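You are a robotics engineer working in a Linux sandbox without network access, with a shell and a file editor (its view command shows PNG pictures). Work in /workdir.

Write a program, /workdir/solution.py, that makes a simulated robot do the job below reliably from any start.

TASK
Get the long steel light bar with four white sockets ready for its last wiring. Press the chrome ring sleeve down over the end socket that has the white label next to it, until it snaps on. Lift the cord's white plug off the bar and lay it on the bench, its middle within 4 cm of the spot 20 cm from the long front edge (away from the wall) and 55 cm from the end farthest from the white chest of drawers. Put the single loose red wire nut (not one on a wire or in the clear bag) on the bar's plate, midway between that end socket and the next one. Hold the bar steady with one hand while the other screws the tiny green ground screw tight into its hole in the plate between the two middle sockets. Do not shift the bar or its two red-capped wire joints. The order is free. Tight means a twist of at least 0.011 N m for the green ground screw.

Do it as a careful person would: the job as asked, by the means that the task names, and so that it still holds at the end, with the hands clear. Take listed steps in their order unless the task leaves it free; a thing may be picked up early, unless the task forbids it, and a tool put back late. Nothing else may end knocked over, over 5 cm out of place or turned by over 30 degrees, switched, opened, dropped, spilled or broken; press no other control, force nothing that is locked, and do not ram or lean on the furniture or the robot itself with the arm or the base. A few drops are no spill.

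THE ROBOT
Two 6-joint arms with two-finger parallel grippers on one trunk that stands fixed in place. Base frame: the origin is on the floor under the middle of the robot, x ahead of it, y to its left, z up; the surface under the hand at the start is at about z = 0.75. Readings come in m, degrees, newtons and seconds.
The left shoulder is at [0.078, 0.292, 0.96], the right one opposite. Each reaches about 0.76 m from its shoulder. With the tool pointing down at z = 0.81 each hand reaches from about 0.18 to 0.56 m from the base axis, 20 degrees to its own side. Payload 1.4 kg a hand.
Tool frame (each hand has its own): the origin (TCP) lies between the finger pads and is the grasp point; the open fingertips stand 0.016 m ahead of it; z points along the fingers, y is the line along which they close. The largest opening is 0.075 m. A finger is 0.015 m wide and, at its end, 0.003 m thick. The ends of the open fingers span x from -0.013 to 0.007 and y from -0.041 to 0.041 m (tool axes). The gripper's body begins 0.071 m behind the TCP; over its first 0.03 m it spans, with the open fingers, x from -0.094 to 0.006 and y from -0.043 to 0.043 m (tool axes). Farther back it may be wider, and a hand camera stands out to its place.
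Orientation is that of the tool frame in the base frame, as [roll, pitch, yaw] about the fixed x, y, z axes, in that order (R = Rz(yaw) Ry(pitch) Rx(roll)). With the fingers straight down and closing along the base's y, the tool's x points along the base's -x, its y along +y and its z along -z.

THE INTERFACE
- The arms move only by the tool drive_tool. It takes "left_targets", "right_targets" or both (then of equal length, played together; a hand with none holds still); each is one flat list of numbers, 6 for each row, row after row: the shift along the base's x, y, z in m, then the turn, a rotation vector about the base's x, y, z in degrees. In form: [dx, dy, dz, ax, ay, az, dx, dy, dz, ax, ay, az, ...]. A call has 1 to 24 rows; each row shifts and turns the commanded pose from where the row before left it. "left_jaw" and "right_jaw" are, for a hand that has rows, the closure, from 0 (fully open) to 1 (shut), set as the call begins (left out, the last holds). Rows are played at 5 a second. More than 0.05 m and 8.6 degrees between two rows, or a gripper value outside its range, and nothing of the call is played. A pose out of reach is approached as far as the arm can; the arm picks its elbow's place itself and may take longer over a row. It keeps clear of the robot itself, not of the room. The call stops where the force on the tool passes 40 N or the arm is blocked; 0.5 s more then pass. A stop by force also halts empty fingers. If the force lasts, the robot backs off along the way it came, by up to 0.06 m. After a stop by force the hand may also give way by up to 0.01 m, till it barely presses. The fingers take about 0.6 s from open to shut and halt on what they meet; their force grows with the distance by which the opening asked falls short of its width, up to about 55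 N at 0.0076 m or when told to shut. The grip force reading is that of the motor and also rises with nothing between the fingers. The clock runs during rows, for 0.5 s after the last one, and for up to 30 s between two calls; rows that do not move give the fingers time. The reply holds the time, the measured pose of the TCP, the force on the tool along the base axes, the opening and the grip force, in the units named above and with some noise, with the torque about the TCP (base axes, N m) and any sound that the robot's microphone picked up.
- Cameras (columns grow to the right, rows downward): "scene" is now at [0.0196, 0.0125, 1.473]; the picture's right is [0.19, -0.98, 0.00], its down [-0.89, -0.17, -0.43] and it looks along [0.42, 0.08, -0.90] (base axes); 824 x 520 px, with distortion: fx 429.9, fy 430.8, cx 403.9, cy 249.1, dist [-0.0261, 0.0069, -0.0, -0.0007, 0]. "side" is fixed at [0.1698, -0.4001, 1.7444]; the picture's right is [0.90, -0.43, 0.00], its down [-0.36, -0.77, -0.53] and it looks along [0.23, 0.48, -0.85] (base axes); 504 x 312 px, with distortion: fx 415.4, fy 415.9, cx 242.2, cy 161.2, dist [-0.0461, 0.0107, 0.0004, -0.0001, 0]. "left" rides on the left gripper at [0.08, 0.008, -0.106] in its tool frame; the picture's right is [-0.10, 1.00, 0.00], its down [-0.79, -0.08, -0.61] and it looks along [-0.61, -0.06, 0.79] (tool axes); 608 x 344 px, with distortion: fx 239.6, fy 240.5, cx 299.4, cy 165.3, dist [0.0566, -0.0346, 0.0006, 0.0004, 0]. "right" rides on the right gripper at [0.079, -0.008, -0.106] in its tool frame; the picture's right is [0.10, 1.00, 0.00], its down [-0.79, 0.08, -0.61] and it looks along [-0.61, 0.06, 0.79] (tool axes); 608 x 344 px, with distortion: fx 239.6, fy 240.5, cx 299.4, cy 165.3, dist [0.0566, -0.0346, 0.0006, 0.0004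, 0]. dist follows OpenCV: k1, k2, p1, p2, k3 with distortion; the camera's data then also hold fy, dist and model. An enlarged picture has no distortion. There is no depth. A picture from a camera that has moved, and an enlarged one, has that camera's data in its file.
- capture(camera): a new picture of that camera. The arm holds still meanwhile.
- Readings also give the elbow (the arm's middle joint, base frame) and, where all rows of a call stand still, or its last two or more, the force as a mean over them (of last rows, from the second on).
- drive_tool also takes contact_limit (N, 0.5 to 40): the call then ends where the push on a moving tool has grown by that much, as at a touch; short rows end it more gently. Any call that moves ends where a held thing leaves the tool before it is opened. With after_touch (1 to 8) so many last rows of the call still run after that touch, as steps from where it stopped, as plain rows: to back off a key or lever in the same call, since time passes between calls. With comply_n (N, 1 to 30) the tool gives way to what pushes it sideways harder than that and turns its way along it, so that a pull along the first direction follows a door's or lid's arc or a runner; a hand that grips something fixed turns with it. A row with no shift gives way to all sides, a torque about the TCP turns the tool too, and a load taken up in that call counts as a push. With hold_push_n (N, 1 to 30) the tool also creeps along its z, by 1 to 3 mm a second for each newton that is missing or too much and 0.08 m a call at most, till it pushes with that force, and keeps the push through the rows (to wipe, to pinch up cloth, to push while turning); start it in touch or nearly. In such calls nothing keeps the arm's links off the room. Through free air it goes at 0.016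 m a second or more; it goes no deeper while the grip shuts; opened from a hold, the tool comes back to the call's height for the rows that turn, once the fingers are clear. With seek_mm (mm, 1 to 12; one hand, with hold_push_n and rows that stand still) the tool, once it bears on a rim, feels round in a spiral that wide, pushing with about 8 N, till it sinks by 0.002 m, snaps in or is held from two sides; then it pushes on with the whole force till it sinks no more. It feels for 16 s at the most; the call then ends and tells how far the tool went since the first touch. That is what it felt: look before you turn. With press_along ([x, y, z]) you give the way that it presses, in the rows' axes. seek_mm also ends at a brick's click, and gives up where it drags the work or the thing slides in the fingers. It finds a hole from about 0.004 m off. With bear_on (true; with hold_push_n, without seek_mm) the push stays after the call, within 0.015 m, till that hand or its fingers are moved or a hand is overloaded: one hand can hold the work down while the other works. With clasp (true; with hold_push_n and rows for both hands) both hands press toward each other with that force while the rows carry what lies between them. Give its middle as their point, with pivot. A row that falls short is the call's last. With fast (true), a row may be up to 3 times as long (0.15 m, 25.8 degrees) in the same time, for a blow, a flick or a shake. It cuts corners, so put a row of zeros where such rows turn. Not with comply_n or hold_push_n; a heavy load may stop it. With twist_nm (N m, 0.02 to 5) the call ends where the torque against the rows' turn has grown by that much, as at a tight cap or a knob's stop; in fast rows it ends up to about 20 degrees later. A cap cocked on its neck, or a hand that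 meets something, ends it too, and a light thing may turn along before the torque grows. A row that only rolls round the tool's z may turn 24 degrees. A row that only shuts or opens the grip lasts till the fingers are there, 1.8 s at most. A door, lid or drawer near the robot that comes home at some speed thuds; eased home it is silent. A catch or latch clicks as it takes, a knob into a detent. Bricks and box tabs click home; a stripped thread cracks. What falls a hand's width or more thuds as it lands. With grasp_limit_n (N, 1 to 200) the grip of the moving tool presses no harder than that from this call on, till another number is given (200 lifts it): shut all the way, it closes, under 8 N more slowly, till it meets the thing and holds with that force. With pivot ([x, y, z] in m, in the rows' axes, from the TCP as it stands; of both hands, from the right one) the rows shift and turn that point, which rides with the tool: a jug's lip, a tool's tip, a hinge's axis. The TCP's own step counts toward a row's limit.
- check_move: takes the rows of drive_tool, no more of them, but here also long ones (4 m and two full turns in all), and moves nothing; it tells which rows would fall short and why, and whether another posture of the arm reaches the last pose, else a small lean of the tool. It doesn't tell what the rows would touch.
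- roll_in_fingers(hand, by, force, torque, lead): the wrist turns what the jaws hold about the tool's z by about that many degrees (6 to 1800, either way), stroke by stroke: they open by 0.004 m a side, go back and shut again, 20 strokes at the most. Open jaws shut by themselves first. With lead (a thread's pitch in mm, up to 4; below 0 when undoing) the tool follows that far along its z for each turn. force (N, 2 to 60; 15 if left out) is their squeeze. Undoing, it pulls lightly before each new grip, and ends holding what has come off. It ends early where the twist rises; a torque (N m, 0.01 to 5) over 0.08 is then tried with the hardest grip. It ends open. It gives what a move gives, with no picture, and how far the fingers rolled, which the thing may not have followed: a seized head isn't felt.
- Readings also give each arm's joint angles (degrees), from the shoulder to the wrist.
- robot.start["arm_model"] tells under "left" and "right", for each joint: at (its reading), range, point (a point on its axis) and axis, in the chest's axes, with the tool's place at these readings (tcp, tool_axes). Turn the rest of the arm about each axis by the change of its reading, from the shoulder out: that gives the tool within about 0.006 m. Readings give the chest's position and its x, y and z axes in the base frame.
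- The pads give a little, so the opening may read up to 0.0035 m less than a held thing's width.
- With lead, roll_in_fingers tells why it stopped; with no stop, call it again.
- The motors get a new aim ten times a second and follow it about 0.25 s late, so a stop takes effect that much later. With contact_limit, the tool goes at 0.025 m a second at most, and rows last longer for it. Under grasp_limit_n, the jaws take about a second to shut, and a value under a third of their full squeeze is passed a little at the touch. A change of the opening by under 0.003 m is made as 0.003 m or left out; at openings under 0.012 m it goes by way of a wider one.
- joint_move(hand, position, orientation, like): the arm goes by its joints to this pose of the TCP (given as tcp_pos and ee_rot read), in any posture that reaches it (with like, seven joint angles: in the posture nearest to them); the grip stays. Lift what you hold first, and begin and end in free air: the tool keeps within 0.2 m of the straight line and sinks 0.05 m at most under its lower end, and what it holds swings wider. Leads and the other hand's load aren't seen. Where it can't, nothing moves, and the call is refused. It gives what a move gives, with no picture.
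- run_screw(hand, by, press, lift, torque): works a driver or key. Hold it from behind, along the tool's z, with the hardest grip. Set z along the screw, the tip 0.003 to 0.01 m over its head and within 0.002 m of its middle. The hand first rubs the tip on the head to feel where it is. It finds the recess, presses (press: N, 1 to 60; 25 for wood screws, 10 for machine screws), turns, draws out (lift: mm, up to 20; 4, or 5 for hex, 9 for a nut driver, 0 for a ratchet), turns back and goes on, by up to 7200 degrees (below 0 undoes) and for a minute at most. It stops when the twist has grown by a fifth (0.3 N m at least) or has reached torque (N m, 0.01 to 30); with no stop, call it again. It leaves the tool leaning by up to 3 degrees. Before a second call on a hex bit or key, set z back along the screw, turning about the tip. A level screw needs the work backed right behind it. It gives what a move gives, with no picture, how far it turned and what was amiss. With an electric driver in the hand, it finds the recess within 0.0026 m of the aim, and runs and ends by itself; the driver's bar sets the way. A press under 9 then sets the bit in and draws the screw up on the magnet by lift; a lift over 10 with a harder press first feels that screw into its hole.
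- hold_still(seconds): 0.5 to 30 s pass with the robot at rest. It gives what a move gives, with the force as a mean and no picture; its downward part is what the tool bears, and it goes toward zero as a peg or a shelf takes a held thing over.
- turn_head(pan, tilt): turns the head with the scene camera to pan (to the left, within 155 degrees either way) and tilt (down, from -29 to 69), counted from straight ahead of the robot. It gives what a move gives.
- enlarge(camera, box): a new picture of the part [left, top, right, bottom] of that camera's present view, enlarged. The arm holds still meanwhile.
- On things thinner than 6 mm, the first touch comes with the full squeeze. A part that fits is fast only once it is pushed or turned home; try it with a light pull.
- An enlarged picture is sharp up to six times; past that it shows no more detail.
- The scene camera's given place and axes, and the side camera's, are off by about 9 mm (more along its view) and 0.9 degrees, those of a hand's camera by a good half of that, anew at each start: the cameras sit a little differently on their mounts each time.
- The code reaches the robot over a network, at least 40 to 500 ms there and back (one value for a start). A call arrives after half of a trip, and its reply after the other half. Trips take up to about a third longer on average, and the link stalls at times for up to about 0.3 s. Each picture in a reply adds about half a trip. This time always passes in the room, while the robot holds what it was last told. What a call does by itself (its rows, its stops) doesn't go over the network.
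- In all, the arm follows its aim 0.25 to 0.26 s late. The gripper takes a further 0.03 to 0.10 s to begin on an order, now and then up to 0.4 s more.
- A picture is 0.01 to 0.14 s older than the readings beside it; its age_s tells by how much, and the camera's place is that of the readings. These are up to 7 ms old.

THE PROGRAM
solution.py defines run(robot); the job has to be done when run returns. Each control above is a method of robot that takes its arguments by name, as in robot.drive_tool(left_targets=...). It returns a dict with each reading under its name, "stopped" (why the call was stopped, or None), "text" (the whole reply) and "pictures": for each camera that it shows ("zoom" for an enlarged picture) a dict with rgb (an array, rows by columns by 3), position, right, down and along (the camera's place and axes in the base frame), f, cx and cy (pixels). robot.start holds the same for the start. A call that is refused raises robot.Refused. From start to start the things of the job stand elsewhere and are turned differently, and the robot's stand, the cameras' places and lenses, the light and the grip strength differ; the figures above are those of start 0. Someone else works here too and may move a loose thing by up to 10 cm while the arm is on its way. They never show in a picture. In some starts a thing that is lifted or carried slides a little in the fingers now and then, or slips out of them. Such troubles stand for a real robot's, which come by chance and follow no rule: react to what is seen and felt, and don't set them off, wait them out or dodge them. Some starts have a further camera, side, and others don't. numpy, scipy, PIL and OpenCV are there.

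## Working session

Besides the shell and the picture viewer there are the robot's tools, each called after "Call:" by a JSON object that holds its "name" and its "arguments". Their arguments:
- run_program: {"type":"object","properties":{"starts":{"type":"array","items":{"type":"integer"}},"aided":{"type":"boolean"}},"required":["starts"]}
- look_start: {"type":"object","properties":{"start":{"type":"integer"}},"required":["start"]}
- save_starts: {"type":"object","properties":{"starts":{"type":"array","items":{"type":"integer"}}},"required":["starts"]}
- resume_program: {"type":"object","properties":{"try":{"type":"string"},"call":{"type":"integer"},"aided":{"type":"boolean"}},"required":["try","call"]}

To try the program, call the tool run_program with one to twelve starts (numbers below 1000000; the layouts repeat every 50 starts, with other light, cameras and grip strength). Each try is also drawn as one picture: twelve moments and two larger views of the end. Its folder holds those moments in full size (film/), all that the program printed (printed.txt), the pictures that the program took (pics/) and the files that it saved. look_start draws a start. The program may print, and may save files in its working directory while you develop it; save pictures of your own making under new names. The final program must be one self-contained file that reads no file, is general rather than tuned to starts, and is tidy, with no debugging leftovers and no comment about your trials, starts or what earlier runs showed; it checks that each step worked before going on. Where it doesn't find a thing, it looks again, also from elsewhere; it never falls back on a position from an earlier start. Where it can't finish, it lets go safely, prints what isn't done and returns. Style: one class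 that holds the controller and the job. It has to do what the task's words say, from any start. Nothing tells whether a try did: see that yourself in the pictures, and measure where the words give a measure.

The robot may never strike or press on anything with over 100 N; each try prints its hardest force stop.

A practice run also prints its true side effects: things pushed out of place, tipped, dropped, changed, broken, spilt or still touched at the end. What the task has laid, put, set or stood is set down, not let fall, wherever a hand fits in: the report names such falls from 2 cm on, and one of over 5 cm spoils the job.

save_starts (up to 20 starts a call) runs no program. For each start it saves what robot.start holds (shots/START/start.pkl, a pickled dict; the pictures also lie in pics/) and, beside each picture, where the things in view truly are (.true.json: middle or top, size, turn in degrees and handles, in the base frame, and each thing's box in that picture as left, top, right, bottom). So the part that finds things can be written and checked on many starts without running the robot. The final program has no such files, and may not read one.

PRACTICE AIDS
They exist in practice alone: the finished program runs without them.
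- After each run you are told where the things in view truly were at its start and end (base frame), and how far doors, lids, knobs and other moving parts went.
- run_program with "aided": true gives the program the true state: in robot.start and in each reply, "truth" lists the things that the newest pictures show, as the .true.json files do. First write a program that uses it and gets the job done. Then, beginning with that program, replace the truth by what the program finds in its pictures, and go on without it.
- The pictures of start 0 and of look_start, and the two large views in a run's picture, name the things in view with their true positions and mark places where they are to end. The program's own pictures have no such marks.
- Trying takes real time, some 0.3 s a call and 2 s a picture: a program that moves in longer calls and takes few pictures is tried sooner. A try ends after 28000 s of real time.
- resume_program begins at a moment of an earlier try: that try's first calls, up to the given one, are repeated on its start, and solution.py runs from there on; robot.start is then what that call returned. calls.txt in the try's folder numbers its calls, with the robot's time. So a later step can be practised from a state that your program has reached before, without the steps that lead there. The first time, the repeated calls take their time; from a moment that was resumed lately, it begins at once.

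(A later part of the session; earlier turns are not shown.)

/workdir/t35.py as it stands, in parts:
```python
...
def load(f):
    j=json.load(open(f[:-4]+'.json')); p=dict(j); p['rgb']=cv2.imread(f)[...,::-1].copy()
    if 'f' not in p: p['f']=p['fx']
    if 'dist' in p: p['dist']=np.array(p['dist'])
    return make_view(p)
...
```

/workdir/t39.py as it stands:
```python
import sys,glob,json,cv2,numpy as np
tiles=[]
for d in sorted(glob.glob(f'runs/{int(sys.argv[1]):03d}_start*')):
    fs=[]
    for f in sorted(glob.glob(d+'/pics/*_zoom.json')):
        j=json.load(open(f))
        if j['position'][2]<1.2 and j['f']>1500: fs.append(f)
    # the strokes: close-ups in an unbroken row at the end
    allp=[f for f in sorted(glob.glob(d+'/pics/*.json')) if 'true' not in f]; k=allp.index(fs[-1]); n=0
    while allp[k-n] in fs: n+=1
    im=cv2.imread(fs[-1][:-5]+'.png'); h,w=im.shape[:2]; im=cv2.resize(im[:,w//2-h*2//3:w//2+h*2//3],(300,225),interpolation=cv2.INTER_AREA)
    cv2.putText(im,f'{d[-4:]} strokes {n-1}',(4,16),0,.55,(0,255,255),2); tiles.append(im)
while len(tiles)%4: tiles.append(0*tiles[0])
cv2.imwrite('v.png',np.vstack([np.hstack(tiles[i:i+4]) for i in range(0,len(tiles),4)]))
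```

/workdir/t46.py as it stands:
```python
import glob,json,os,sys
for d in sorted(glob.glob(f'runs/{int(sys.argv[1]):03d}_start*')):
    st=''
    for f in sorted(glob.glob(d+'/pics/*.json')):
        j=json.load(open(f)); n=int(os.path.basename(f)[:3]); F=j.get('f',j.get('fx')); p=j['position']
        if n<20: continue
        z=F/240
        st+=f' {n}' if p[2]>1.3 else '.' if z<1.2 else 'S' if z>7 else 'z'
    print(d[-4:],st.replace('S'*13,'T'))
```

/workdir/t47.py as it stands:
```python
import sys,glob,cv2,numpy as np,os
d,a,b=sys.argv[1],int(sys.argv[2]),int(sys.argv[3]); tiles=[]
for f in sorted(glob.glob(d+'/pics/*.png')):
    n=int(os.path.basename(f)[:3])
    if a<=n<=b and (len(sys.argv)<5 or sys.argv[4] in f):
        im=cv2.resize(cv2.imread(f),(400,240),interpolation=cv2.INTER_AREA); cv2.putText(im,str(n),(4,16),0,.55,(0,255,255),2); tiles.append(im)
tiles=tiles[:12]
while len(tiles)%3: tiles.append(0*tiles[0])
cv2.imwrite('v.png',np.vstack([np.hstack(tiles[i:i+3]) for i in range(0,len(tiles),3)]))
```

View /workdir/v.png

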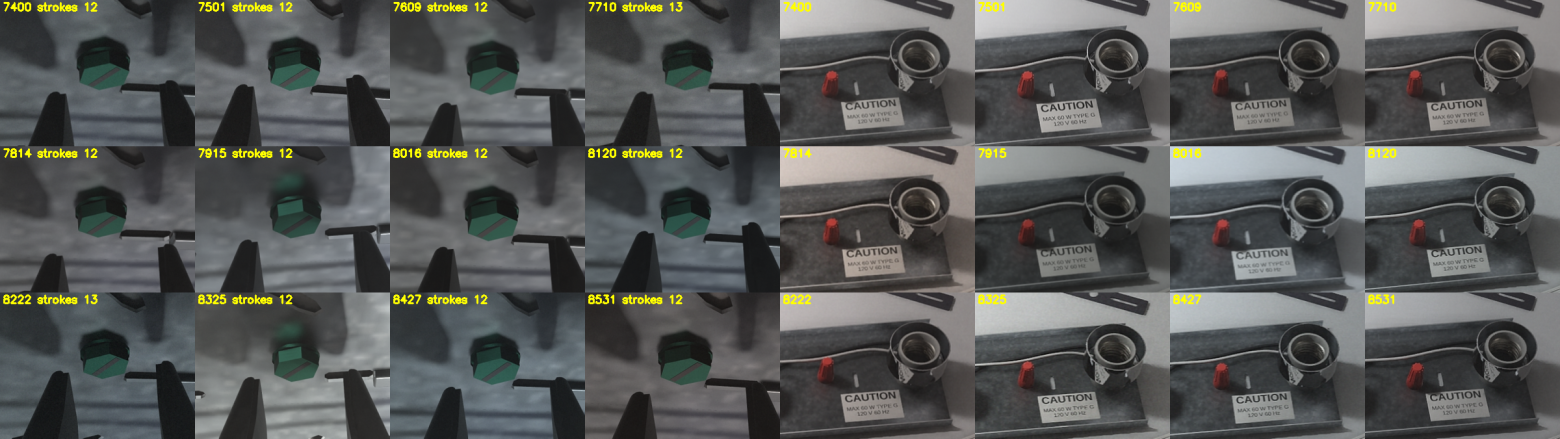

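```bash
cd /workdir && python3 - <<'E'
import json,glob
for f in sorted(glob.glob('shots/*/pics/*scene*.true.json'))[:3]+glob.glob('start0/pics/*.true.json')[:1]:
    j=json.load(open(f)); L=j if isinstance(j,list) else list(j.values())[0]
    for t in L:
        if 'gap' in str(t.get('name','')): print(t); break
    else: continue
    break
E
sed -n 430,466p runs/080_start8222/calls.txt | awk '{printf "%s:%.1f%s ",$1,$2-p,($4=="drive_tool"?"":substr($4,1,1)); p=$2}'
```

```text
430:891.4 431:1.7 432:1.7 433:1.7 434:1.7 435:1.9 436:2.5 437:1.4 438:1.7h 439:1.7 440:2.5 441:1.8 442:1.7h 443:2.4 444:1.7 445:3.1 446:2.2 447:0.2e 448:2.2 449:1.7 450:1.7 451:1.7 452:1.7 453:1.7 454:1.7 455:1.7 456:1.9 457:2.5 458:1.6 459:1.7h 460:1.5 461:2.5 462:1.2 463:1.7h 464:1.8 465:1.6 466:1.8 Traceback (most recent call last):
  File "<stdin>", line 4, in <module>
TypeError: 'float' object is not iterable
```

```bash
cd /workdir && f=$(ls shots/*/pics/*scene*.true.json | head -1); python3 - "$f" <<'E'
import json,sys
j=json.load(open(sys.argv[1]))
def walk(o):
    if isinstance(o,dict):
        if any(isinstance(v,str) and 'gap' in v for v in o.values()): print(o)
        for k,v in o.items():
            if 'gap' in k: print(k,v)
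            walk(v)
    elif isinstance(o,list):
        for v in o: walk(v)
walk(j)
E
cat > probe.py <<'E'
def run(robot):
    print(robot.start["stopped"], robot.start["text"][:900])
E
cp probe.py solution.py
```

```text
{'name': 'light bar last gap', 'top': [0.514, -0.076, 0.752], 'size': [0.1, 0.08], 'yaw': -84.0}
```

Call:
{"name": "resume_program", "arguments": {"try": "080_start8222", "call": 441}}

```text
start 8222: the program ran to its end; ended at 912 s after 0 calls; force stops 1, the hardest at 40 N; side effects: light bar is still touched; ground screw is still touched; picture: runs/081_start8222/film.png
truly, at the start (base frame, m): fourth lampholder middle [0.529, -0.147, 0.767], turned to 0.0 degrees (shut -2.0, open 2.0); extension cord plug middle [0.506, -0.038, 0.76], turned -121.0 degrees; bench top top [0.46, -0.11, 0.75], turned -90.0 degrees; spare wire nut middle [0.355, -0.128, 0.762], turned -50.0 degrees; light bar last gap top [0.514, -0.076, 0.752], turned -84.0 degrees; vanity light bar middle [0.507, 0.069, 0.76], turned -84.0 degrees; extension cord middle [0.442, -0.062, 0.754]; split cord end middle [0.438, -0.062, 0.752], turned -90.0 degrees; neutral cord tail middle [0.431, -0.015, 0.753]; chrome socket sleeve middle [0.57, -0.25, 0.761], turned -90.0 degrees; live cord tail middle [0.447, 0.001, 0.753]; black lead middle [0.501, 0.012, 0.784]; white lead middle [0.494, 0.016, 0.78]; third lampholder middle [0.514, -0.003, 0.767], turned to 0.0 degrees (shut -2.0, open 2.0); white wire splice middle [0.423, 0.035, 0.757], turned -152.0 degrees; wire nut middle [0.418, 0.044, 0.757], turned -152.0 degrees
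truly, at the end (base frame, m): fourth lampholder middle [0.53, -0.147, 0.767], turned to -0.0 degrees (shut -2.0, open 2.0); extension cord plug middle [0.308, 0.192, 0.758], turned 150.0 degrees; bench top top [0.46, -0.11, 0.75], turned -90.0 degrees; spare wire nut middle [0.355, -0.128, 0.762], turned -50.0 degrees; light bar last gap top [0.515, -0.076, 0.752], turned -84.0 degrees; vanity light bar middle [0.508, 0.069, 0.76], turned -84.0 degrees; second lampholder middle [0.501, 0.141, 0.767], turned to -0.0 degrees (shut -2.0, open 2.0); wire nut middle [0.429, 0.069, 0.757], turned -127.0 degrees; split cord end middle [0.44, -0.062, 0.752], turned -90.0 degrees; white lead middle [0.495, 0.016, 0.78]; black lead middle [0.501, 0.012, 0.784]; wire nut middle [0.419, 0.045, 0.757], turned -151.0 degrees; third lampholder middle [0.515, -0.003, 0.767], turned to -0.0 degrees (shut -2.0, open 2.0); live cord tail middle [0.448, 0.001, 0.753]; extension cord middle [0.416, -0.024, 0.754]; neutral cord tail middle [0.432, -0.015, 0.753]
truly, parts that move: fourth lampholder turns from -2 (shut) to 2 (open) degrees: 0 at the start, 0 to 0 on the way, -0 at the end; third lampholder turns from -2 (shut) to 2 (open) degrees: 0 at the start, 0 to 0 on the way, -0 at the end; first lampholder turns from -2 (shut) to 2 (open) degrees: 0 at the start, 0 to 0 on the way, -0 at the end; voltage pen button slides from 0 (shut) to 2 (open) mm: -0 at the start, -0 to -0 on the way, -0 at the end; desk lamp swivel turns from -60 (shut) to 60 (open) degrees: 0 at the start, 0 to 0 on the way, 0 at the end; desk lamp arm turns from 0 (shut) to 40 (open) degrees: -0 at the start, -0 to -0 on the way, -0 at the end; second lampholder turns from -2 (shut) to 2 (open) degrees: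 0 at the start, 0 to 0 on the way, -0 at the end
stopped in row 3 (left hand): the held thing left the tool; the commanded pose is now the measured one time_s: 911.7
left_tcp_pos: [0.4933, 0.0944, 0.7695]
left_ee_rot: [176.9, 26.7, -166.8]
left_ft_force: [-0.1, -1.1, 0.0]
left_wrist_torque: [0.0, -0.01, 0.02]
left_width: 0.0
left_grasp_force: 1.4
left_joint angles: [29.0, 48.4, 0.0, 85.7, 27.5, 110.0, 39.7]
left_elbow: [0.25, 0.1951, 1.1351]
right_tcp_pos: [0.4758, -0.1239, 0.7678]
right_ee_rot: [-174.9, 0.8, 98.2]
right_ft_force: [2.2, 0.0, -0.4]
right_wrist_torque: [0.03, -0.01, -0.01]
right_width: 0.0019
right_grasp_force: 27.1
right_joint angles: [17.4, 54.5, 0.0, 74.0, 56.7, 90.0, 99.3]
right_elbow: [0.2839, -0.2301, 1.1128]
left joints allow a turn about the tool's z of: [110.0, -80.0]
chest position: [0.0001, -0.0, 0.96]
chest axes: [[1.0, 0.0, 0.0], [0.0, 1.0, 0.0], [0.0, 0.0, 1.0]]
head pan, tilt: [0.0, 62.1]
stops so far: 1, the hardest at 40 N
stopped in row 3 (left hand): the held thing left the tool; the commanded pose is n
```

```bash
cd /workdir && cp job.py solution.py && cmp solution.py job_v12.py && echo same
```

```text
same
```

Call:
{"name": "run_program", "arguments": {"starts": [8633,8735,8837,8940,9042,9146,9248]}}

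```text
start 8633: the program ran to its end; ended at 1029 s after 551 calls; force stops 0; side effects: none; picture: runs/082_start8633/film.png
truly, at the start (base frame, m): fourth lampholder middle [0.529, -0.147, 0.767], turned to 0.0 degrees (shut -2.0, open 2.0); extension cord plug middle [0.506, -0.038, 0.76], turned -121.0 degrees; bench top top [0.46, -0.11, 0.75], turned -90.0 degrees; spare wire nut middle [0.381, -0.134, 0.762], turned 31.0 degrees; light bar last gap top [0.514, -0.076, 0.752], turned -84.0 degrees; vanity light bar middle [0.507, 0.069, 0.76], turned -84.0 degrees; plug-in lampholder middle [0.49, -0.645, 0.803], turned -90.0 degrees; wire nut middle [0.428, 0.068, 0.757], turned -127.0 degrees; reset button middle [0.48, -0.684, 0.792], slid to -0.0 (shut 0.0, open 0.003); wire nut middle [0.418, 0.044, 0.757], turned -152.0 degrees; white wire splice middle [0.423, 0.035, 0.757], turned -152.0 degrees; test button middle [0.5, -0.684, 0.792], slid to -0.0 (shut 0.0, open 0.003); second lampholder middle [0.499, 0.142, 0.767], turned to 0.0 degrees (shut -2.0, open 2.0); first lampholder middle [0.485, 0.286, 0.767], turned to 0.0 degrees (shut -2.0, open 2.0); white lead middle [0.494, 0.016, 0.78]; live cord tail middle [0.447, 0.001, 0.753]
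truly, at the end (base frame, m): fourth lampholder middle [0.529, -0.148, 0.767], turned to -0.0 degrees (shut -2.0, open 2.0); extension cord plug middle [0.312, 0.198, 0.758], turned 153.0 degrees; bench top top [0.46, -0.11, 0.75], turned -90.0 degrees; spare wire nut middle [0.52, -0.077, 0.764], turned 36.0 degrees; light bar last gap top [0.514, -0.076, 0.752], turned -84.0 degrees; vanity light bar middle [0.508, 0.069, 0.76], turned -84.0 degrees; globe bulb middle [0.473, 0.451, 0.791], turned -92.0 degrees; blister pack lid middle [0.509, 0.421, 0.812], turned -2.0 degrees; globe bulb middle [0.509, 0.391, 0.791], turned 88.0 degrees; bulb blister pack middle [0.509, 0.421, 0.771], turned -2.0 degrees; first lampholder middle [0.487, 0.285, 0.767], turned to -0.0 degrees (shut -2.0, open 2.0); outlet tester middle [0.578, -0.441, 0.763], turned -107.0 degrees; battery cap middle [0.574, -0.527, 0.759], turned 99.0 degrees; voltage pen middle [0.585, -0.6, 0.759], turned 99.0 degrees; desk lamp arm middle [0.655, 0.374, 1.119], turned to -0.0 degrees (shut 0.0, open 40.0); desk lamp swivel middle [0.676, 0.502, 1.062], turned to 0.0 degrees (shut -60.0, open 60.0)
truly, parts that move: fourth lampholder turns from -2 (shut) to 2 (open) degrees: 0 at the start, 0 to 0 on the way, -0 at the end; reset button slides from 0 (shut) to 3 (open) mm: -0 at the start, -0 to -0 on the way, -0 at the end; test button slides from 0 (shut) to 3 (open) mm: -0 at the start, -0 to -0 on the way, -0 at the end; second lampholder turns from -2 (shut) to 2 (open) degrees: 0 at the start, 0 to 0 on the way, -0 at the end; first lampholder turns from -2 (shut) to 2 (open) degrees: 0 at the start, 0 to 0 on the way, -0 at the end; power block switch turns from -12 (shut) to 12 (open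) degrees: -12 at the start, -12 to -12 on the way, -12 at the end; desk lamp swivel turns from -60 (shut) to 60 (open) degrees: 0 at the start, 0 to 0 on the way, 0 at the end; desk lamp arm turns from 0 (shut) to 40 (open) degrees: -0 at the start, -0 to -0 on the way, -0 at the end

start 8735: the program ran to its end; ended at 1171 s after 564 calls; force stops 0; side effects: none; picture: runs/082_start8735/film.png
truly, at the start (base frame, m): fourth lampholder middle [0.529, -0.147, 0.767], turned to 0.0 degrees (shut -2.0, open 2.0); extension cord plug middle [0.506, -0.038, 0.76], turned -121.0 degrees; bench top top [0.46, -0.11, 0.75], turned -90.0 degrees; spare wire nut middle [0.376, -0.112, 0.762], turned -13.0 degrees; light bar last gap top [0.514, -0.076, 0.752], turned -84.0 degrees; vanity light bar middle [0.507, 0.069, 0.76], turned -84.0 degrees; wire nut middle [0.428, 0.068, 0.757], turned -127.0 degrees; wire nut middle [0.418, 0.044, 0.757], turned -152.0 degrees; second lampholder middle [0.499, 0.142, 0.767], turned to 0.0 degrees (shut -2.0, open 2.0); white wire splice middle [0.423, 0.035, 0.757], turned -152.0 degrees; white lead middle [0.494, 0.016, 0.78]; black lead middle [0.501, 0.012, 0.784]; live cord tail middle [0.447, 0.001, 0.753]; first lampholder middle [0.485, 0.286, 0.767], turned to 0.0 degrees (shut -2.0, open 2.0); neutral cord tail middle [0.431, -0.015, 0.753]; third lampholder middle [0.514, -0.003, 0.767], turned to 0.0 degrees (shut -2.0, open 2.0)
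truly, at the end (base frame, m): fourth lampholder middle [0.528, -0.148, 0.767], turned to -0.0 degrees (shut -2.0, open 2.0); extension cord plug middle [0.303, 0.192, 0.758], turned 146.0 degrees; bench top top [0.46, -0.11, 0.75], turned -90.0 degrees; spare wire nut middle [0.517, -0.079, 0.764], turned 1.0 degrees; light bar last gap top [0.513, -0.077, 0.752], turned -85.0 degrees; vanity light bar middle [0.508, 0.068, 0.76], turned -85.0 degrees; globe bulb middle [0.473, 0.451, 0.791], turned -92.0 degrees; blister pack lid middle [0.509, 0.421, 0.812], turned -2.0 degrees; globe bulb middle [0.509, 0.391, 0.791], turned 88.0 degrees; bulb blister pack middle [0.509, 0.421, 0.771], turned -2.0 degrees; first lampholder middle [0.487, 0.285, 0.767], turned to -0.0 degrees (shut -2.0, open 2.0); outlet tester middle [0.578, -0.441, 0.763], turned -107.0 degrees; battery cap middle [0.574, -0.527, 0.759], turned 99.0 degrees; voltage pen middle [0.585, -0.6, 0.759], turned 99.0 degrees; desk lamp swivel middle [0.676, 0.502, 1.062], turned to 0.0 degrees (shut -60.0, open 60.0); chrome socket sleeve middle [0.528, -0.148, 0.783], turned -77.0 degrees
truly, parts that move: fourth lampholder turns from -2 (shut) to 2 (open) degrees: 0 at the start, 0 to 0 on the way, -0 at the end; second lampholder turns from -2 (shut) to 2 (open) degrees: 0 at the start, 0 to 0 on the way, -0 at the end; first lampholder turns from -2 (shut) to 2 (open) degrees: 0 at the start, 0 to 0 on the way, -0 at the end; third lampholder turns from -2 (shut) to 2 (open) degrees: 0 at the start, 0 to 0 on the way, -0 at the end; desk lamp arm turns from 0 (shut) to 40 (open) degrees: -0 at the start, -0 to -0 on the way, -0 at the end; desk lamp swivel turns from -60 (shut) to 60 (open)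 degrees: 0 at the start, 0 to 0 on the way, 0 at the end; desk lamp shade turns from 0 (shut) to 30 (open) degrees: -0 at the start, -0 to -0 on the way, -0 at the end; power block switch turns from -12 (shut) to 12 (open) degrees: -12 at the start, -12 to -12 on the way, -12 at the end

start 8837: the program ran to its end; ended at 1063 s after 548 calls; force stops 0; side effects: none; picture: runs/082_start8837/film.png
truly, at the start (base frame, m): fourth lampholder middle [0.529, -0.197, 0.767], turned to 0.0 degrees (shut -2.0, open 2.0); extension cord plug middle [0.506, -0.088, 0.76], turned -121.0 degrees; bench top top [0.46, -0.16, 0.75], turned -90.0 degrees; spare wire nut middle [0.312, -0.167, 0.762], turned -79.0 degrees; light bar last gap top [0.514, -0.126, 0.752], turned -84.0 degrees; vanity light bar middle [0.507, 0.019, 0.76], turned -84.0 degrees; wire nut middle [0.428, 0.018, 0.757], turned -127.0 degrees; wire nut middle [0.418, -0.006, 0.757], turned -152.0 degrees; second lampholder middle [0.499, 0.092, 0.767], turned to 0.0 degrees (shut -2.0, open 2.0); live cord tail middle [0.447, -0.049, 0.753]; white lead middle [0.494, -0.034, 0.78]; neutral cord tail middle [0.431, -0.065, 0.753]; black lead middle [0.501, -0.038, 0.784]; first lampholder middle [0.484, 0.236, 0.767], turned to 0.0 degrees (shut -2.0, open 2.0); third lampholder middle [0.514, -0.053, 0.767], turned to 0.0 degrees (shut -2.0, open 2.0); split cord end middle [0.438, -0.112, 0.752], turned -90.0 degrees
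truly, at the end (base frame, m): fourth lampholder middle [0.529, -0.198, 0.767], turned to -0.0 degrees (shut -2.0, open 2.0); extension cord plug middle [0.306, 0.155, 0.758], turned 141.0 degrees; bench top top [0.46, -0.16, 0.75], turned -90.0 degrees; spare wire nut middle [0.519, -0.127, 0.764], turned -106.0 degrees; light bar last gap top [0.514, -0.126, 0.752], turned -85.0 degrees; vanity light bar middle [0.509, 0.019, 0.76], turned -85.0 degrees; globe bulb middle [0.473, 0.401, 0.791], turned -92.0 degrees; blister pack lid middle [0.509, 0.371, 0.812], turned -2.0 degrees; globe bulb middle [0.509, 0.341, 0.791], turned 88.0 degrees; bulb blister pack middle [0.509, 0.371, 0.771], turned -2.0 degrees; first lampholder middle [0.488, 0.235, 0.767], turned to -0.0 degrees (shut -2.0, open 2.0); outlet tester middle [0.578, -0.491, 0.763], turned -107.0 degrees; plug-in lampholder middle [0.49, -0.695, 0.803], turned -90.0 degrees; battery cap middle [0.574, -0.577, 0.759], turned 99.0 degrees; chrome socket sleeve middle [0.529, -0.198, 0.783], turned -78.0 degrees; desk lamp swivel middle [0.676, 0.452, 1.062], turned to 0.0 degrees (shut -60.0, open 60.0)
truly, parts that move: fourth lampholder turns from -2 (shut) to 2 (open) degrees: 0 at the start, 0 to 0 on the way, -0 at the end; second lampholder turns from -2 (shut) to 2 (open) degrees: 0 at the start, 0 to 0 on the way, -0 at the end; first lampholder turns from -2 (shut) to 2 (open) degrees: 0 at the start, 0 to 0 on the way, -0 at the end; third lampholder turns from -2 (shut) to 2 (open) degrees: 0 at the start, 0 to 0 on the way, -0 at the end; desk lamp swivel turns from -60 (shut) to 60 (open) degrees: 0 at the start, 0 to 0 on the way, 0 at the end; desk lamp arm turns from 0 (shut) to 40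 (open) degrees: -0 at the start, -0 to -0 on the way, -0 at the end; reset button slides from 0 (shut) to 3 (open) mm: -0 at the start, -0 to -0 on the way, -0 at the end

start 8940: the program ran to its end; ended at 1011 s after 510 calls; force stops 0; side effects: none; picture: runs/082_start8940/film.png
truly, at the start (base frame, m): fourth lampholder middle [0.579, -0.147, 0.767], turned to 0.0 degrees (shut -2.0, open 2.0); extension cord plug middle [0.556, -0.038, 0.76], turned -121.0 degrees; bench top top [0.51, -0.11, 0.75], turned -90.0 degrees; spare wire nut middle [0.351, -0.122, 0.762], turned 54.0 degrees; light bar last gap top [0.564, -0.076, 0.752], turned -84.0 degrees; vanity light bar middle [0.557, 0.069, 0.76], turned -84.0 degrees; wire nut middle [0.468, 0.044, 0.757], turned -152.0 degrees; wire nut middle [0.478, 0.068, 0.757], turned -127.0 degrees; neutral cord tail middle [0.481, -0.015, 0.753]; live cord tail middle [0.497, 0.001, 0.753]; second lampholder middle [0.549, 0.142, 0.767], turned to 0.0 degrees (shut -2.0, open 2.0); white lead middle [0.544, 0.016, 0.78]; black lead middle [0.551, 0.012, 0.784]; split cord end middle [0.488, -0.062, 0.752], turned -90.0 degrees; extension cord middle [0.492, -0.062, 0.754]; first lampholder middle [0.535, 0.286, 0.767], turned to 0.0 degrees (shut -2.0, open 2.0)
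truly, at the end (base frame, m): fourth lampholder middle [0.577, -0.147, 0.767], turned to -0.0 degrees (shut -2.0, open 2.0); extension cord plug middle [0.356, 0.196, 0.758], turned 150.0 degrees; bench top top [0.51, -0.11, 0.75], turned -90.0 degrees; spare wire nut middle [0.568, -0.078, 0.764], turned 46.0 degrees; light bar last gap top [0.562, -0.076, 0.752], turned -85.0 degrees; vanity light bar middle [0.557, 0.069, 0.76], turned -85.0 degrees; globe bulb middle [0.523, 0.451, 0.791], turned -92.0 degrees; blister pack lid middle [0.559, 0.421, 0.812], turned -2.0 degrees; globe bulb middle [0.559, 0.391, 0.791], turned 88.0 degrees; bulb blister pack middle [0.559, 0.421, 0.771], turned -2.0 degrees; first lampholder middle [0.537, 0.286, 0.767], turned to 0.0 degrees (shut -2.0, open 2.0); plug-in lampholder middle [0.54, -0.645, 0.803], turned -90.0 degrees; outlet tester middle [0.628, -0.441, 0.763], turned -107.0 degrees; battery cap middle [0.624, -0.527, 0.759], turned 99.0 degrees; voltage pen middle [0.635, -0.6, 0.759], turned 99.0 degrees; desk lamp arm middle [0.705, 0.374, 1.119], turned to -0.0 degrees (shut 0.0, open 40.0)
truly, parts that move: fourth lampholder turns from -2 (shut) to 2 (open) degrees: 0 at the start, 0 to 0 on the way, -0 at the end; second lampholder turns from -2 (shut) to 2 (open) degrees: 0 at the start, 0 to 0 on the way, 0 at the end; first lampholder turns from -2 (shut) to 2 (open) degrees: 0 at the start, 0 to 0 on the way, 0 at the end; power block switch turns from -12 (shut) to 12 (open) degrees: -12 at the start, -12 to -12 on the way, -12 at the end; desk lamp swivel turns from -60 (shut) to 60 (open) degrees: 0 at the start, 0 to 0 on the way, 0 at the end; desk lamp arm turns from 0 (shut) to 40 (open) degrees: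 -0 at the start, -0 to -0 on the way, -0 at the end; third lampholder turns from -2 (shut) to 2 (open) degrees: 0 at the start, 0 to 0 on the way, 0 at the end

start 9042: the program ran to its end; ended at 1189 s after 551 calls; force stops 0; side effects: none; picture: runs/082_start9042/film.png
truly, at the start (base frame, m): fourth lampholder middle [0.529, -0.147, 0.767], turned to 0.0 degrees (shut -2.0, open 2.0); extension cord plug middle [0.506, -0.038, 0.76], turned -121.0 degrees; bench top top [0.46, -0.11, 0.75], turned -90.0 degrees; spare wire nut middle [0.372, -0.141, 0.762], turned -172.0 degrees; light bar last gap top [0.514, -0.076, 0.752], turned -84.0 degrees; vanity light bar middle [0.507, 0.069, 0.76], turned -84.0 degrees; wire nut middle [0.428, 0.068, 0.757], turned -127.0 degrees; wire nut middle [0.418, 0.044, 0.757], turned -152.0 degrees; reset button middle [0.48, -0.684, 0.792], slid to -0.0 (shut 0.0, open 0.003); second lampholder middle [0.499, 0.142, 0.767], turned to 0.0 degrees (shut -2.0, open 2.0); white lead middle [0.494, 0.016, 0.78]; neutral cord tail middle [0.431, -0.015, 0.753]; live cord tail middle [0.447, 0.001, 0.753]; black lead middle [0.501, 0.012, 0.784]; power block switch middle [0.49, -0.742, 0.794], turned to -12.0 degrees (shut -12.0, open 12.0); third lampholder middle [0.514, -0.003, 0.767], turned to 0.0 degrees (shut -2.0, open 2.0)
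truly, at the end (base frame, m): fourth lampholder middle [0.527, -0.148, 0.767], turned to -0.0 degrees (shut -2.0, open 2.0); extension cord plug middle [0.306, 0.198, 0.758], turned 150.0 degrees; bench top top [0.46, -0.11, 0.75], turned -90.0 degrees; spare wire nut middle [0.52, -0.075, 0.764], turned -175.0 degrees; light bar last gap top [0.511, -0.076, 0.752], turned -84.0 degrees; vanity light bar middle [0.505, 0.069, 0.76], turned -84.0 degrees; globe bulb middle [0.473, 0.451, 0.791], turned -92.0 degrees; blister pack lid middle [0.509, 0.421, 0.812], turned -2.0 degrees; globe bulb middle [0.509, 0.391, 0.791], turned 88.0 degrees; bulb blister pack middle [0.509, 0.421, 0.771], turned -2.0 degrees; first lampholder middle [0.484, 0.285, 0.767], turned to 0.0 degrees (shut -2.0, open 2.0); plug-in lampholder middle [0.49, -0.645, 0.803], turned -90.0 degrees; reset button middle [0.48, -0.684, 0.792], slid to -0.0 (shut 0.0, open 0.003); outlet tester middle [0.578, -0.441, 0.763], turned -107.0 degrees; battery cap middle [0.574, -0.527, 0.759], turned 99.0 degrees; voltage pen middle [0.585, -0.6, 0.759], turned 99.0 degrees
truly, parts that move: fourth lampholder turns from -2 (shut) to 2 (open) degrees: 0 at the start, 0 to 0 on the way, -0 at the end; reset button slides from 0 (shut) to 3 (open) mm: -0 at the start, -0 to -0 on the way, -0 at the end; second lampholder turns from -2 (shut) to 2 (open) degrees: 0 at the start, 0 to 0 on the way, 0 at the end; power block switch turns from -12 (shut) to 12 (open) degrees: -12 at the start, -12 to -12 on the way, -12 at the end; third lampholder turns from -2 (shut) to 2 (open) degrees: 0 at the start, 0 to 0 on the way, 0 at the end; first lampholder turns from -2 (shut) to 2 (open) degrees: 0 at the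 start, 0 to 0 on the way, 0 at the end; desk lamp swivel turns from -60 (shut) to 60 (open) degrees: 0 at the start, 0 to 0 on the way, 0 at the end; desk lamp arm turns from 0 (shut) to 40 (open) degrees: -0 at the start, -0 to -0 on the way, -0 at the end

start 9146: the program ran to its end; ended at 1017 s after 537 calls; force stops 0; side effects: none; picture: runs/082_start9146/film.png
truly, at the start (base frame, m): fourth lampholder middle [0.579, -0.147, 0.767], turned to 0.0 degrees (shut -2.0, open 2.0); extension cord plug middle [0.556, -0.038, 0.76], turned -121.0 degrees; bench top top [0.51, -0.11, 0.75], turned -90.0 degrees; spare wire nut middle [0.377, -0.14, 0.762], turned 85.0 degrees; light bar last gap top [0.564, -0.076, 0.752], turned -84.0 degrees; vanity light bar middle [0.557, 0.069, 0.76], turned -84.0 degrees; wire nut middle [0.478, 0.068, 0.757], turned -127.0 degrees; wire nut middle [0.468, 0.044, 0.757], turned -152.0 degrees; second lampholder middle [0.549, 0.142, 0.767], turned to 0.0 degrees (shut -2.0, open 2.0); first lampholder middle [0.535, 0.286, 0.767], turned to 0.0 degrees (shut -2.0, open 2.0); live cord tail middle [0.497, 0.001, 0.753]; white lead middle [0.544, 0.016, 0.78]; neutral cord tail middle [0.481, -0.015, 0.753]; black lead middle [0.551, 0.012, 0.784]; third lampholder middle [0.564, -0.003, 0.767], turned to 0.0 degrees (shut -2.0, open 2.0); split cord end middle [0.488, -0.062, 0.752], turned -90.0 degrees
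truly, at the end (base frame, m): fourth lampholder middle [0.578, -0.148, 0.767], turned to -0.0 degrees (shut -2.0, open 2.0); extension cord plug middle [0.354, 0.197, 0.758], turned 152.0 degrees; bench top top [0.51, -0.11, 0.75], turned -90.0 degrees; spare wire nut middle [0.568, -0.077, 0.764], turned 99.0 degrees; light bar last gap top [0.563, -0.076, 0.752], turned -84.0 degrees; vanity light bar middle [0.557, 0.069, 0.76], turned -84.0 degrees; globe bulb middle [0.523, 0.451, 0.791], turned -92.0 degrees; blister pack lid middle [0.559, 0.421, 0.812], turned -2.0 degrees; globe bulb middle [0.559, 0.391, 0.791], turned 88.0 degrees; bulb blister pack middle [0.559, 0.421, 0.771], turned -2.0 degrees; first lampholder middle [0.535, 0.285, 0.767], turned to 0.0 degrees (shut -2.0, open 2.0); plug-in lampholder middle [0.54, -0.645, 0.803], turned -90.0 degrees; reset button middle [0.53, -0.684, 0.792], slid to -0.0 (shut 0.0, open 0.003); battery cap middle [0.624, -0.527, 0.759], turned 99.0 degrees; outlet tester middle [0.628, -0.441, 0.763], turned -107.0 degrees; voltage pen middle [0.635, -0.6, 0.759], turned 99.0 degrees
truly, parts that move: fourth lampholder turns from -2 (shut) to 2 (open) degrees: 0 at the start, 0 to 0 on the way, -0 at the end; second lampholder turns from -2 (shut) to 2 (open) degrees: 0 at the start, 0 to 0 on the way, 0 at the end; first lampholder turns from -2 (shut) to 2 (open) degrees: 0 at the start, 0 to 0 on the way, 0 at the end; third lampholder turns from -2 (shut) to 2 (open) degrees: 0 at the start, 0 to 0 on the way, 0 at the end; desk lamp arm turns from 0 (shut) to 40 (open) degrees: -0 at the start, -0 to -0 on the way, -0 at the end; desk lamp swivel turns from -60 (shut) to 60 (open) degrees: 0 at the start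, 0 to 0 on the way, 0 at the end; desk lamp shade turns from 0 (shut) to 30 (open) degrees: -0 at the start, -0 to -0 on the way, -0 at the end; dimmer knob turns from -135 (shut) to 135 (open) degrees: 135 at the start, 135 to 135 on the way, 135 at the end

start 9248: the program ran to its end; ended at 1096 s after 570 calls; force stops 0; side effects: none; picture: runs/082_start9248/film.png
truly, at the start (base frame, m): fourth lampholder middle [0.529, -0.097, 0.767], turned to 0.0 degrees (shut -2.0, open 2.0); extension cord plug middle [0.506, 0.012, 0.76], turned -121.0 degrees; bench top top [0.46, -0.06, 0.75], turned -90.0 degrees; spare wire nut middle [0.295, -0.039, 0.762], turned -65.0 degrees; light bar last gap top [0.514, -0.026, 0.752], turned -84.0 degrees; vanity light bar middle [0.507, 0.119, 0.76], turned -84.0 degrees; second lampholder middle [0.499, 0.192, 0.767], turned to 0.0 degrees (shut -2.0, open 2.0); first lampholder middle [0.485, 0.336, 0.767], turned to 0.0 degrees (shut -2.0, open 2.0); wire nut middle [0.428, 0.118, 0.757], turned -127.0 degrees; black wire splice middle [0.437, 0.112, 0.757], turned -127.0 degrees; wire nut middle [0.418, 0.094, 0.757], turned -152.0 degrees; split cord end middle [0.438, -0.012, 0.752], turned -90.0 degrees; extension cord middle [0.442, -0.012, 0.754]; white wire splice middle [0.423, 0.085, 0.757], turned -152.0 degrees; white lead middle [0.494, 0.066, 0.78]; black lead middle [0.501, 0.062, 0.784]
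truly, at the end (base frame, m): fourth lampholder middle [0.527, -0.097, 0.767], turned to 0.0 degrees (shut -2.0, open 2.0); extension cord plug middle [0.303, 0.251, 0.758], turned 161.0 degrees; bench top top [0.46, -0.06, 0.75], turned -90.0 degrees; spare wire nut middle [0.521, -0.025, 0.764], turned -82.0 degrees; light bar last gap top [0.512, -0.026, 0.752], turned -84.0 degrees; vanity light bar middle [0.506, 0.119, 0.76], turned -84.0 degrees; globe bulb middle [0.473, 0.501, 0.791], turned -92.0 degrees; globe bulb middle [0.509, 0.441, 0.791], turned 88.0 degrees; blister pack lid middle [0.509, 0.471, 0.812], turned -2.0 degrees; bulb blister pack middle [0.509, 0.471, 0.771], turned -2.0 degrees; first lampholder middle [0.485, 0.336, 0.767], turned to 0.0 degrees (shut -2.0, open 2.0); plug-in lampholder middle [0.49, -0.595, 0.803], turned -90.0 degrees; reset button middle [0.48, -0.634, 0.792], slid to -0.0 (shut 0.0, open 0.003); test button middle [0.5, -0.634, 0.792], slid to -0.0 (shut 0.0, open 0.003); battery cap middle [0.574, -0.477, 0.759], turned 99.0 degrees; second lampholder middle [0.499, 0.191, 0.767], turned to 0.0 degrees (shut -2.0, open 2.0)
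truly, parts that move: fourth lampholder turns from -2 (shut) to 2 (open) degrees: 0 at the start, 0 to 0 on the way, 0 at the end; second lampholder turns from -2 (shut) to 2 (open) degrees: 0 at the start, 0 to 0 on the way, 0 at the end; first lampholder turns from -2 (shut) to 2 (open) degrees: 0 at the start, 0 to 0 on the way, 0 at the end; test button slides from 0 (shut) to 3 (open) mm: -0 at the start, -0 to -0 on the way, -0 at the end; power block switch turns from -12 (shut) to 12 (open) degrees: -12 at the start, -12 to -12 on the way, -12 at the end; reset button slides from 0 (shut) to 3 (open) mm: -0 at the start, -0 to -0 on the way, -0 at the end; desk lamp arm turns from 0 (shut) to 40 (open) degrees: -0 at the start, -0 to -0 on the way, -0 at the end; desk lamp swivel turns from -60 (shut) to 60 (open) degrees: 0 at the start, 0 to 0 on the way, 0 at the end
```

```bash
cd /workdir && cat runs/082_start*/printed.txt | head; python3 t46.py 82; python3 t39.py 82 && cp v.png v2.png; python3 t45.py 82; echo; for s in 8120 8531; do grep -v -E "drive_tool|enlarge|capture|turn_head" runs/080_start$s/calls.txt | tr '\n' ';'; echo; done; python3 t47.py runs/080_start8120 71 100 zoom; cp v.png /tmp/a.png; python3 t47.py runs/080_start8531 76 103 zoom; cp v.png /tmp/b.png; python3 t45.py 82 >/dev/null; python3 -c "
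import cv2,numpy as np
a=cv2.imread('v2.png');b=cv2.imread('v.png');top=np.hstack([a,b])
def ends(f):
    i=cv2.imread(f); return np.hstack([i[:240,:400],i[:240,800:],i[240:480,:400]])
cv2.imwrite('v.png',cv2.resize(np.vstack([top,np.hstack([ends('/tmp/a.png'),ends('/tmp/b.png')])]),None,fx=.65,fy=.65,interpolation=cv2.INTER_AREA))"; cmp solution.py job_v12.py && echo same; grep -n -E "open\(|print\(|truth|aided|pickle" solution.py; awk 'length>120' solution.py | wc -l
```

```text
8633  21z. 28 29.z.z.z 73.z.z. 113z.... 133.zS.z.zSSSSS.S...T 497.z.z.z.z..z 562.z.z. 605
8735  23z. 31 32.z.z.z 70.z.z. 111z.... 129.zS.z.zSSSSSSS.S...T 524.z.z.z.z..z 581.z.z. 621
8837  22z. 30 31.z.z.z 74.z.z. 123z.... 141.zS.z.zSSSS.S...T 483.z.z.z.z..z 549.z.z. 603
8940  23z. 30 31.z.z.z 75.z.z. 116z.... 136.zS.z.zSSSS.S...T 468.z.z.z.z..z 529.z.z. 564
9042  23zzz. 36 37.z.z.z 80.z.z. 121z.... 139.zS.z.zSSSS.S...T 493.z.z.z.z..z 553.z.z. 608
9146  21z. 28 29.z.z.z 71.z.z. 118z.... 138.zS.z.zSSSSS.S...T 484.z.z.z.z..z 547.z.z. 590
9248  22z. 29 30.z.z.z 70.z.z. 117z.... 136.zS.z.zSSSSSSSS.S...T 508.z.z.z.z..z 567.z.z. 626
8633 joints moved [1.8, 2.6]; 8735 joints moved [0.3, 1.1]; 8837 joints moved [1.1, 0.9]; 8940 joints moved [0.2, 0.2]; 9042 joints moved [2.4, 2.2]; 9146 joints moved [0.6, 1.6]; 9248 joints moved [1.7, 1.4]; 
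73 156.4 s hold_still;462 901.9 s hold_still;466 908.7 s hold_still;
74 169.1 s hold_still;474 973.8 s hold_still;478 981.2 s hold_still;
same
1572:                print(f"{task}: {trouble}.")
1574:                print("Nothing of the job is done.")
0
```

View /workdir/v.png

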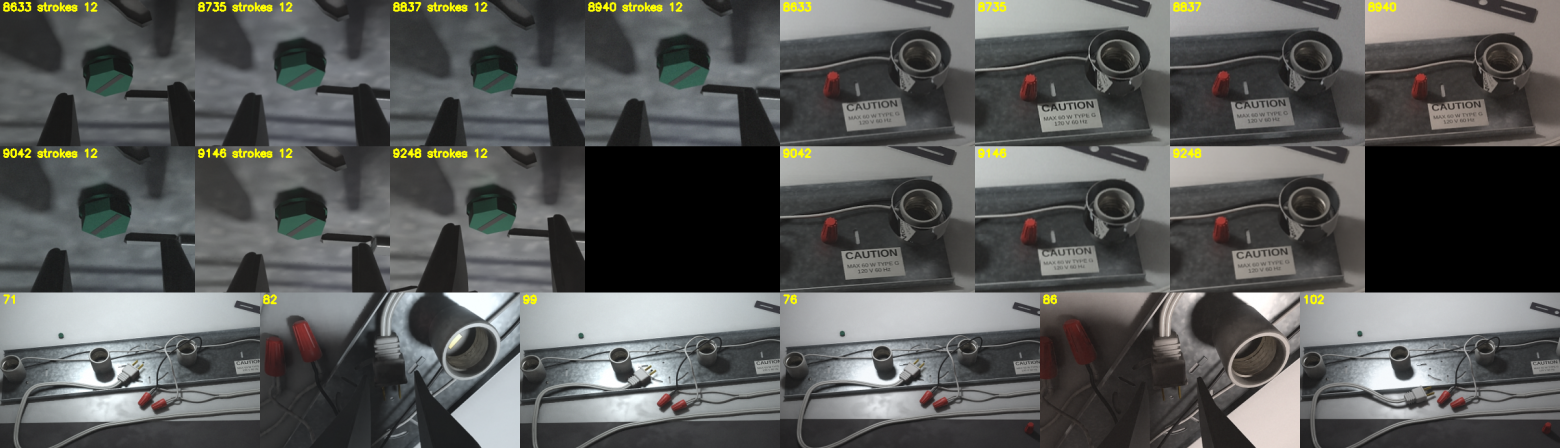

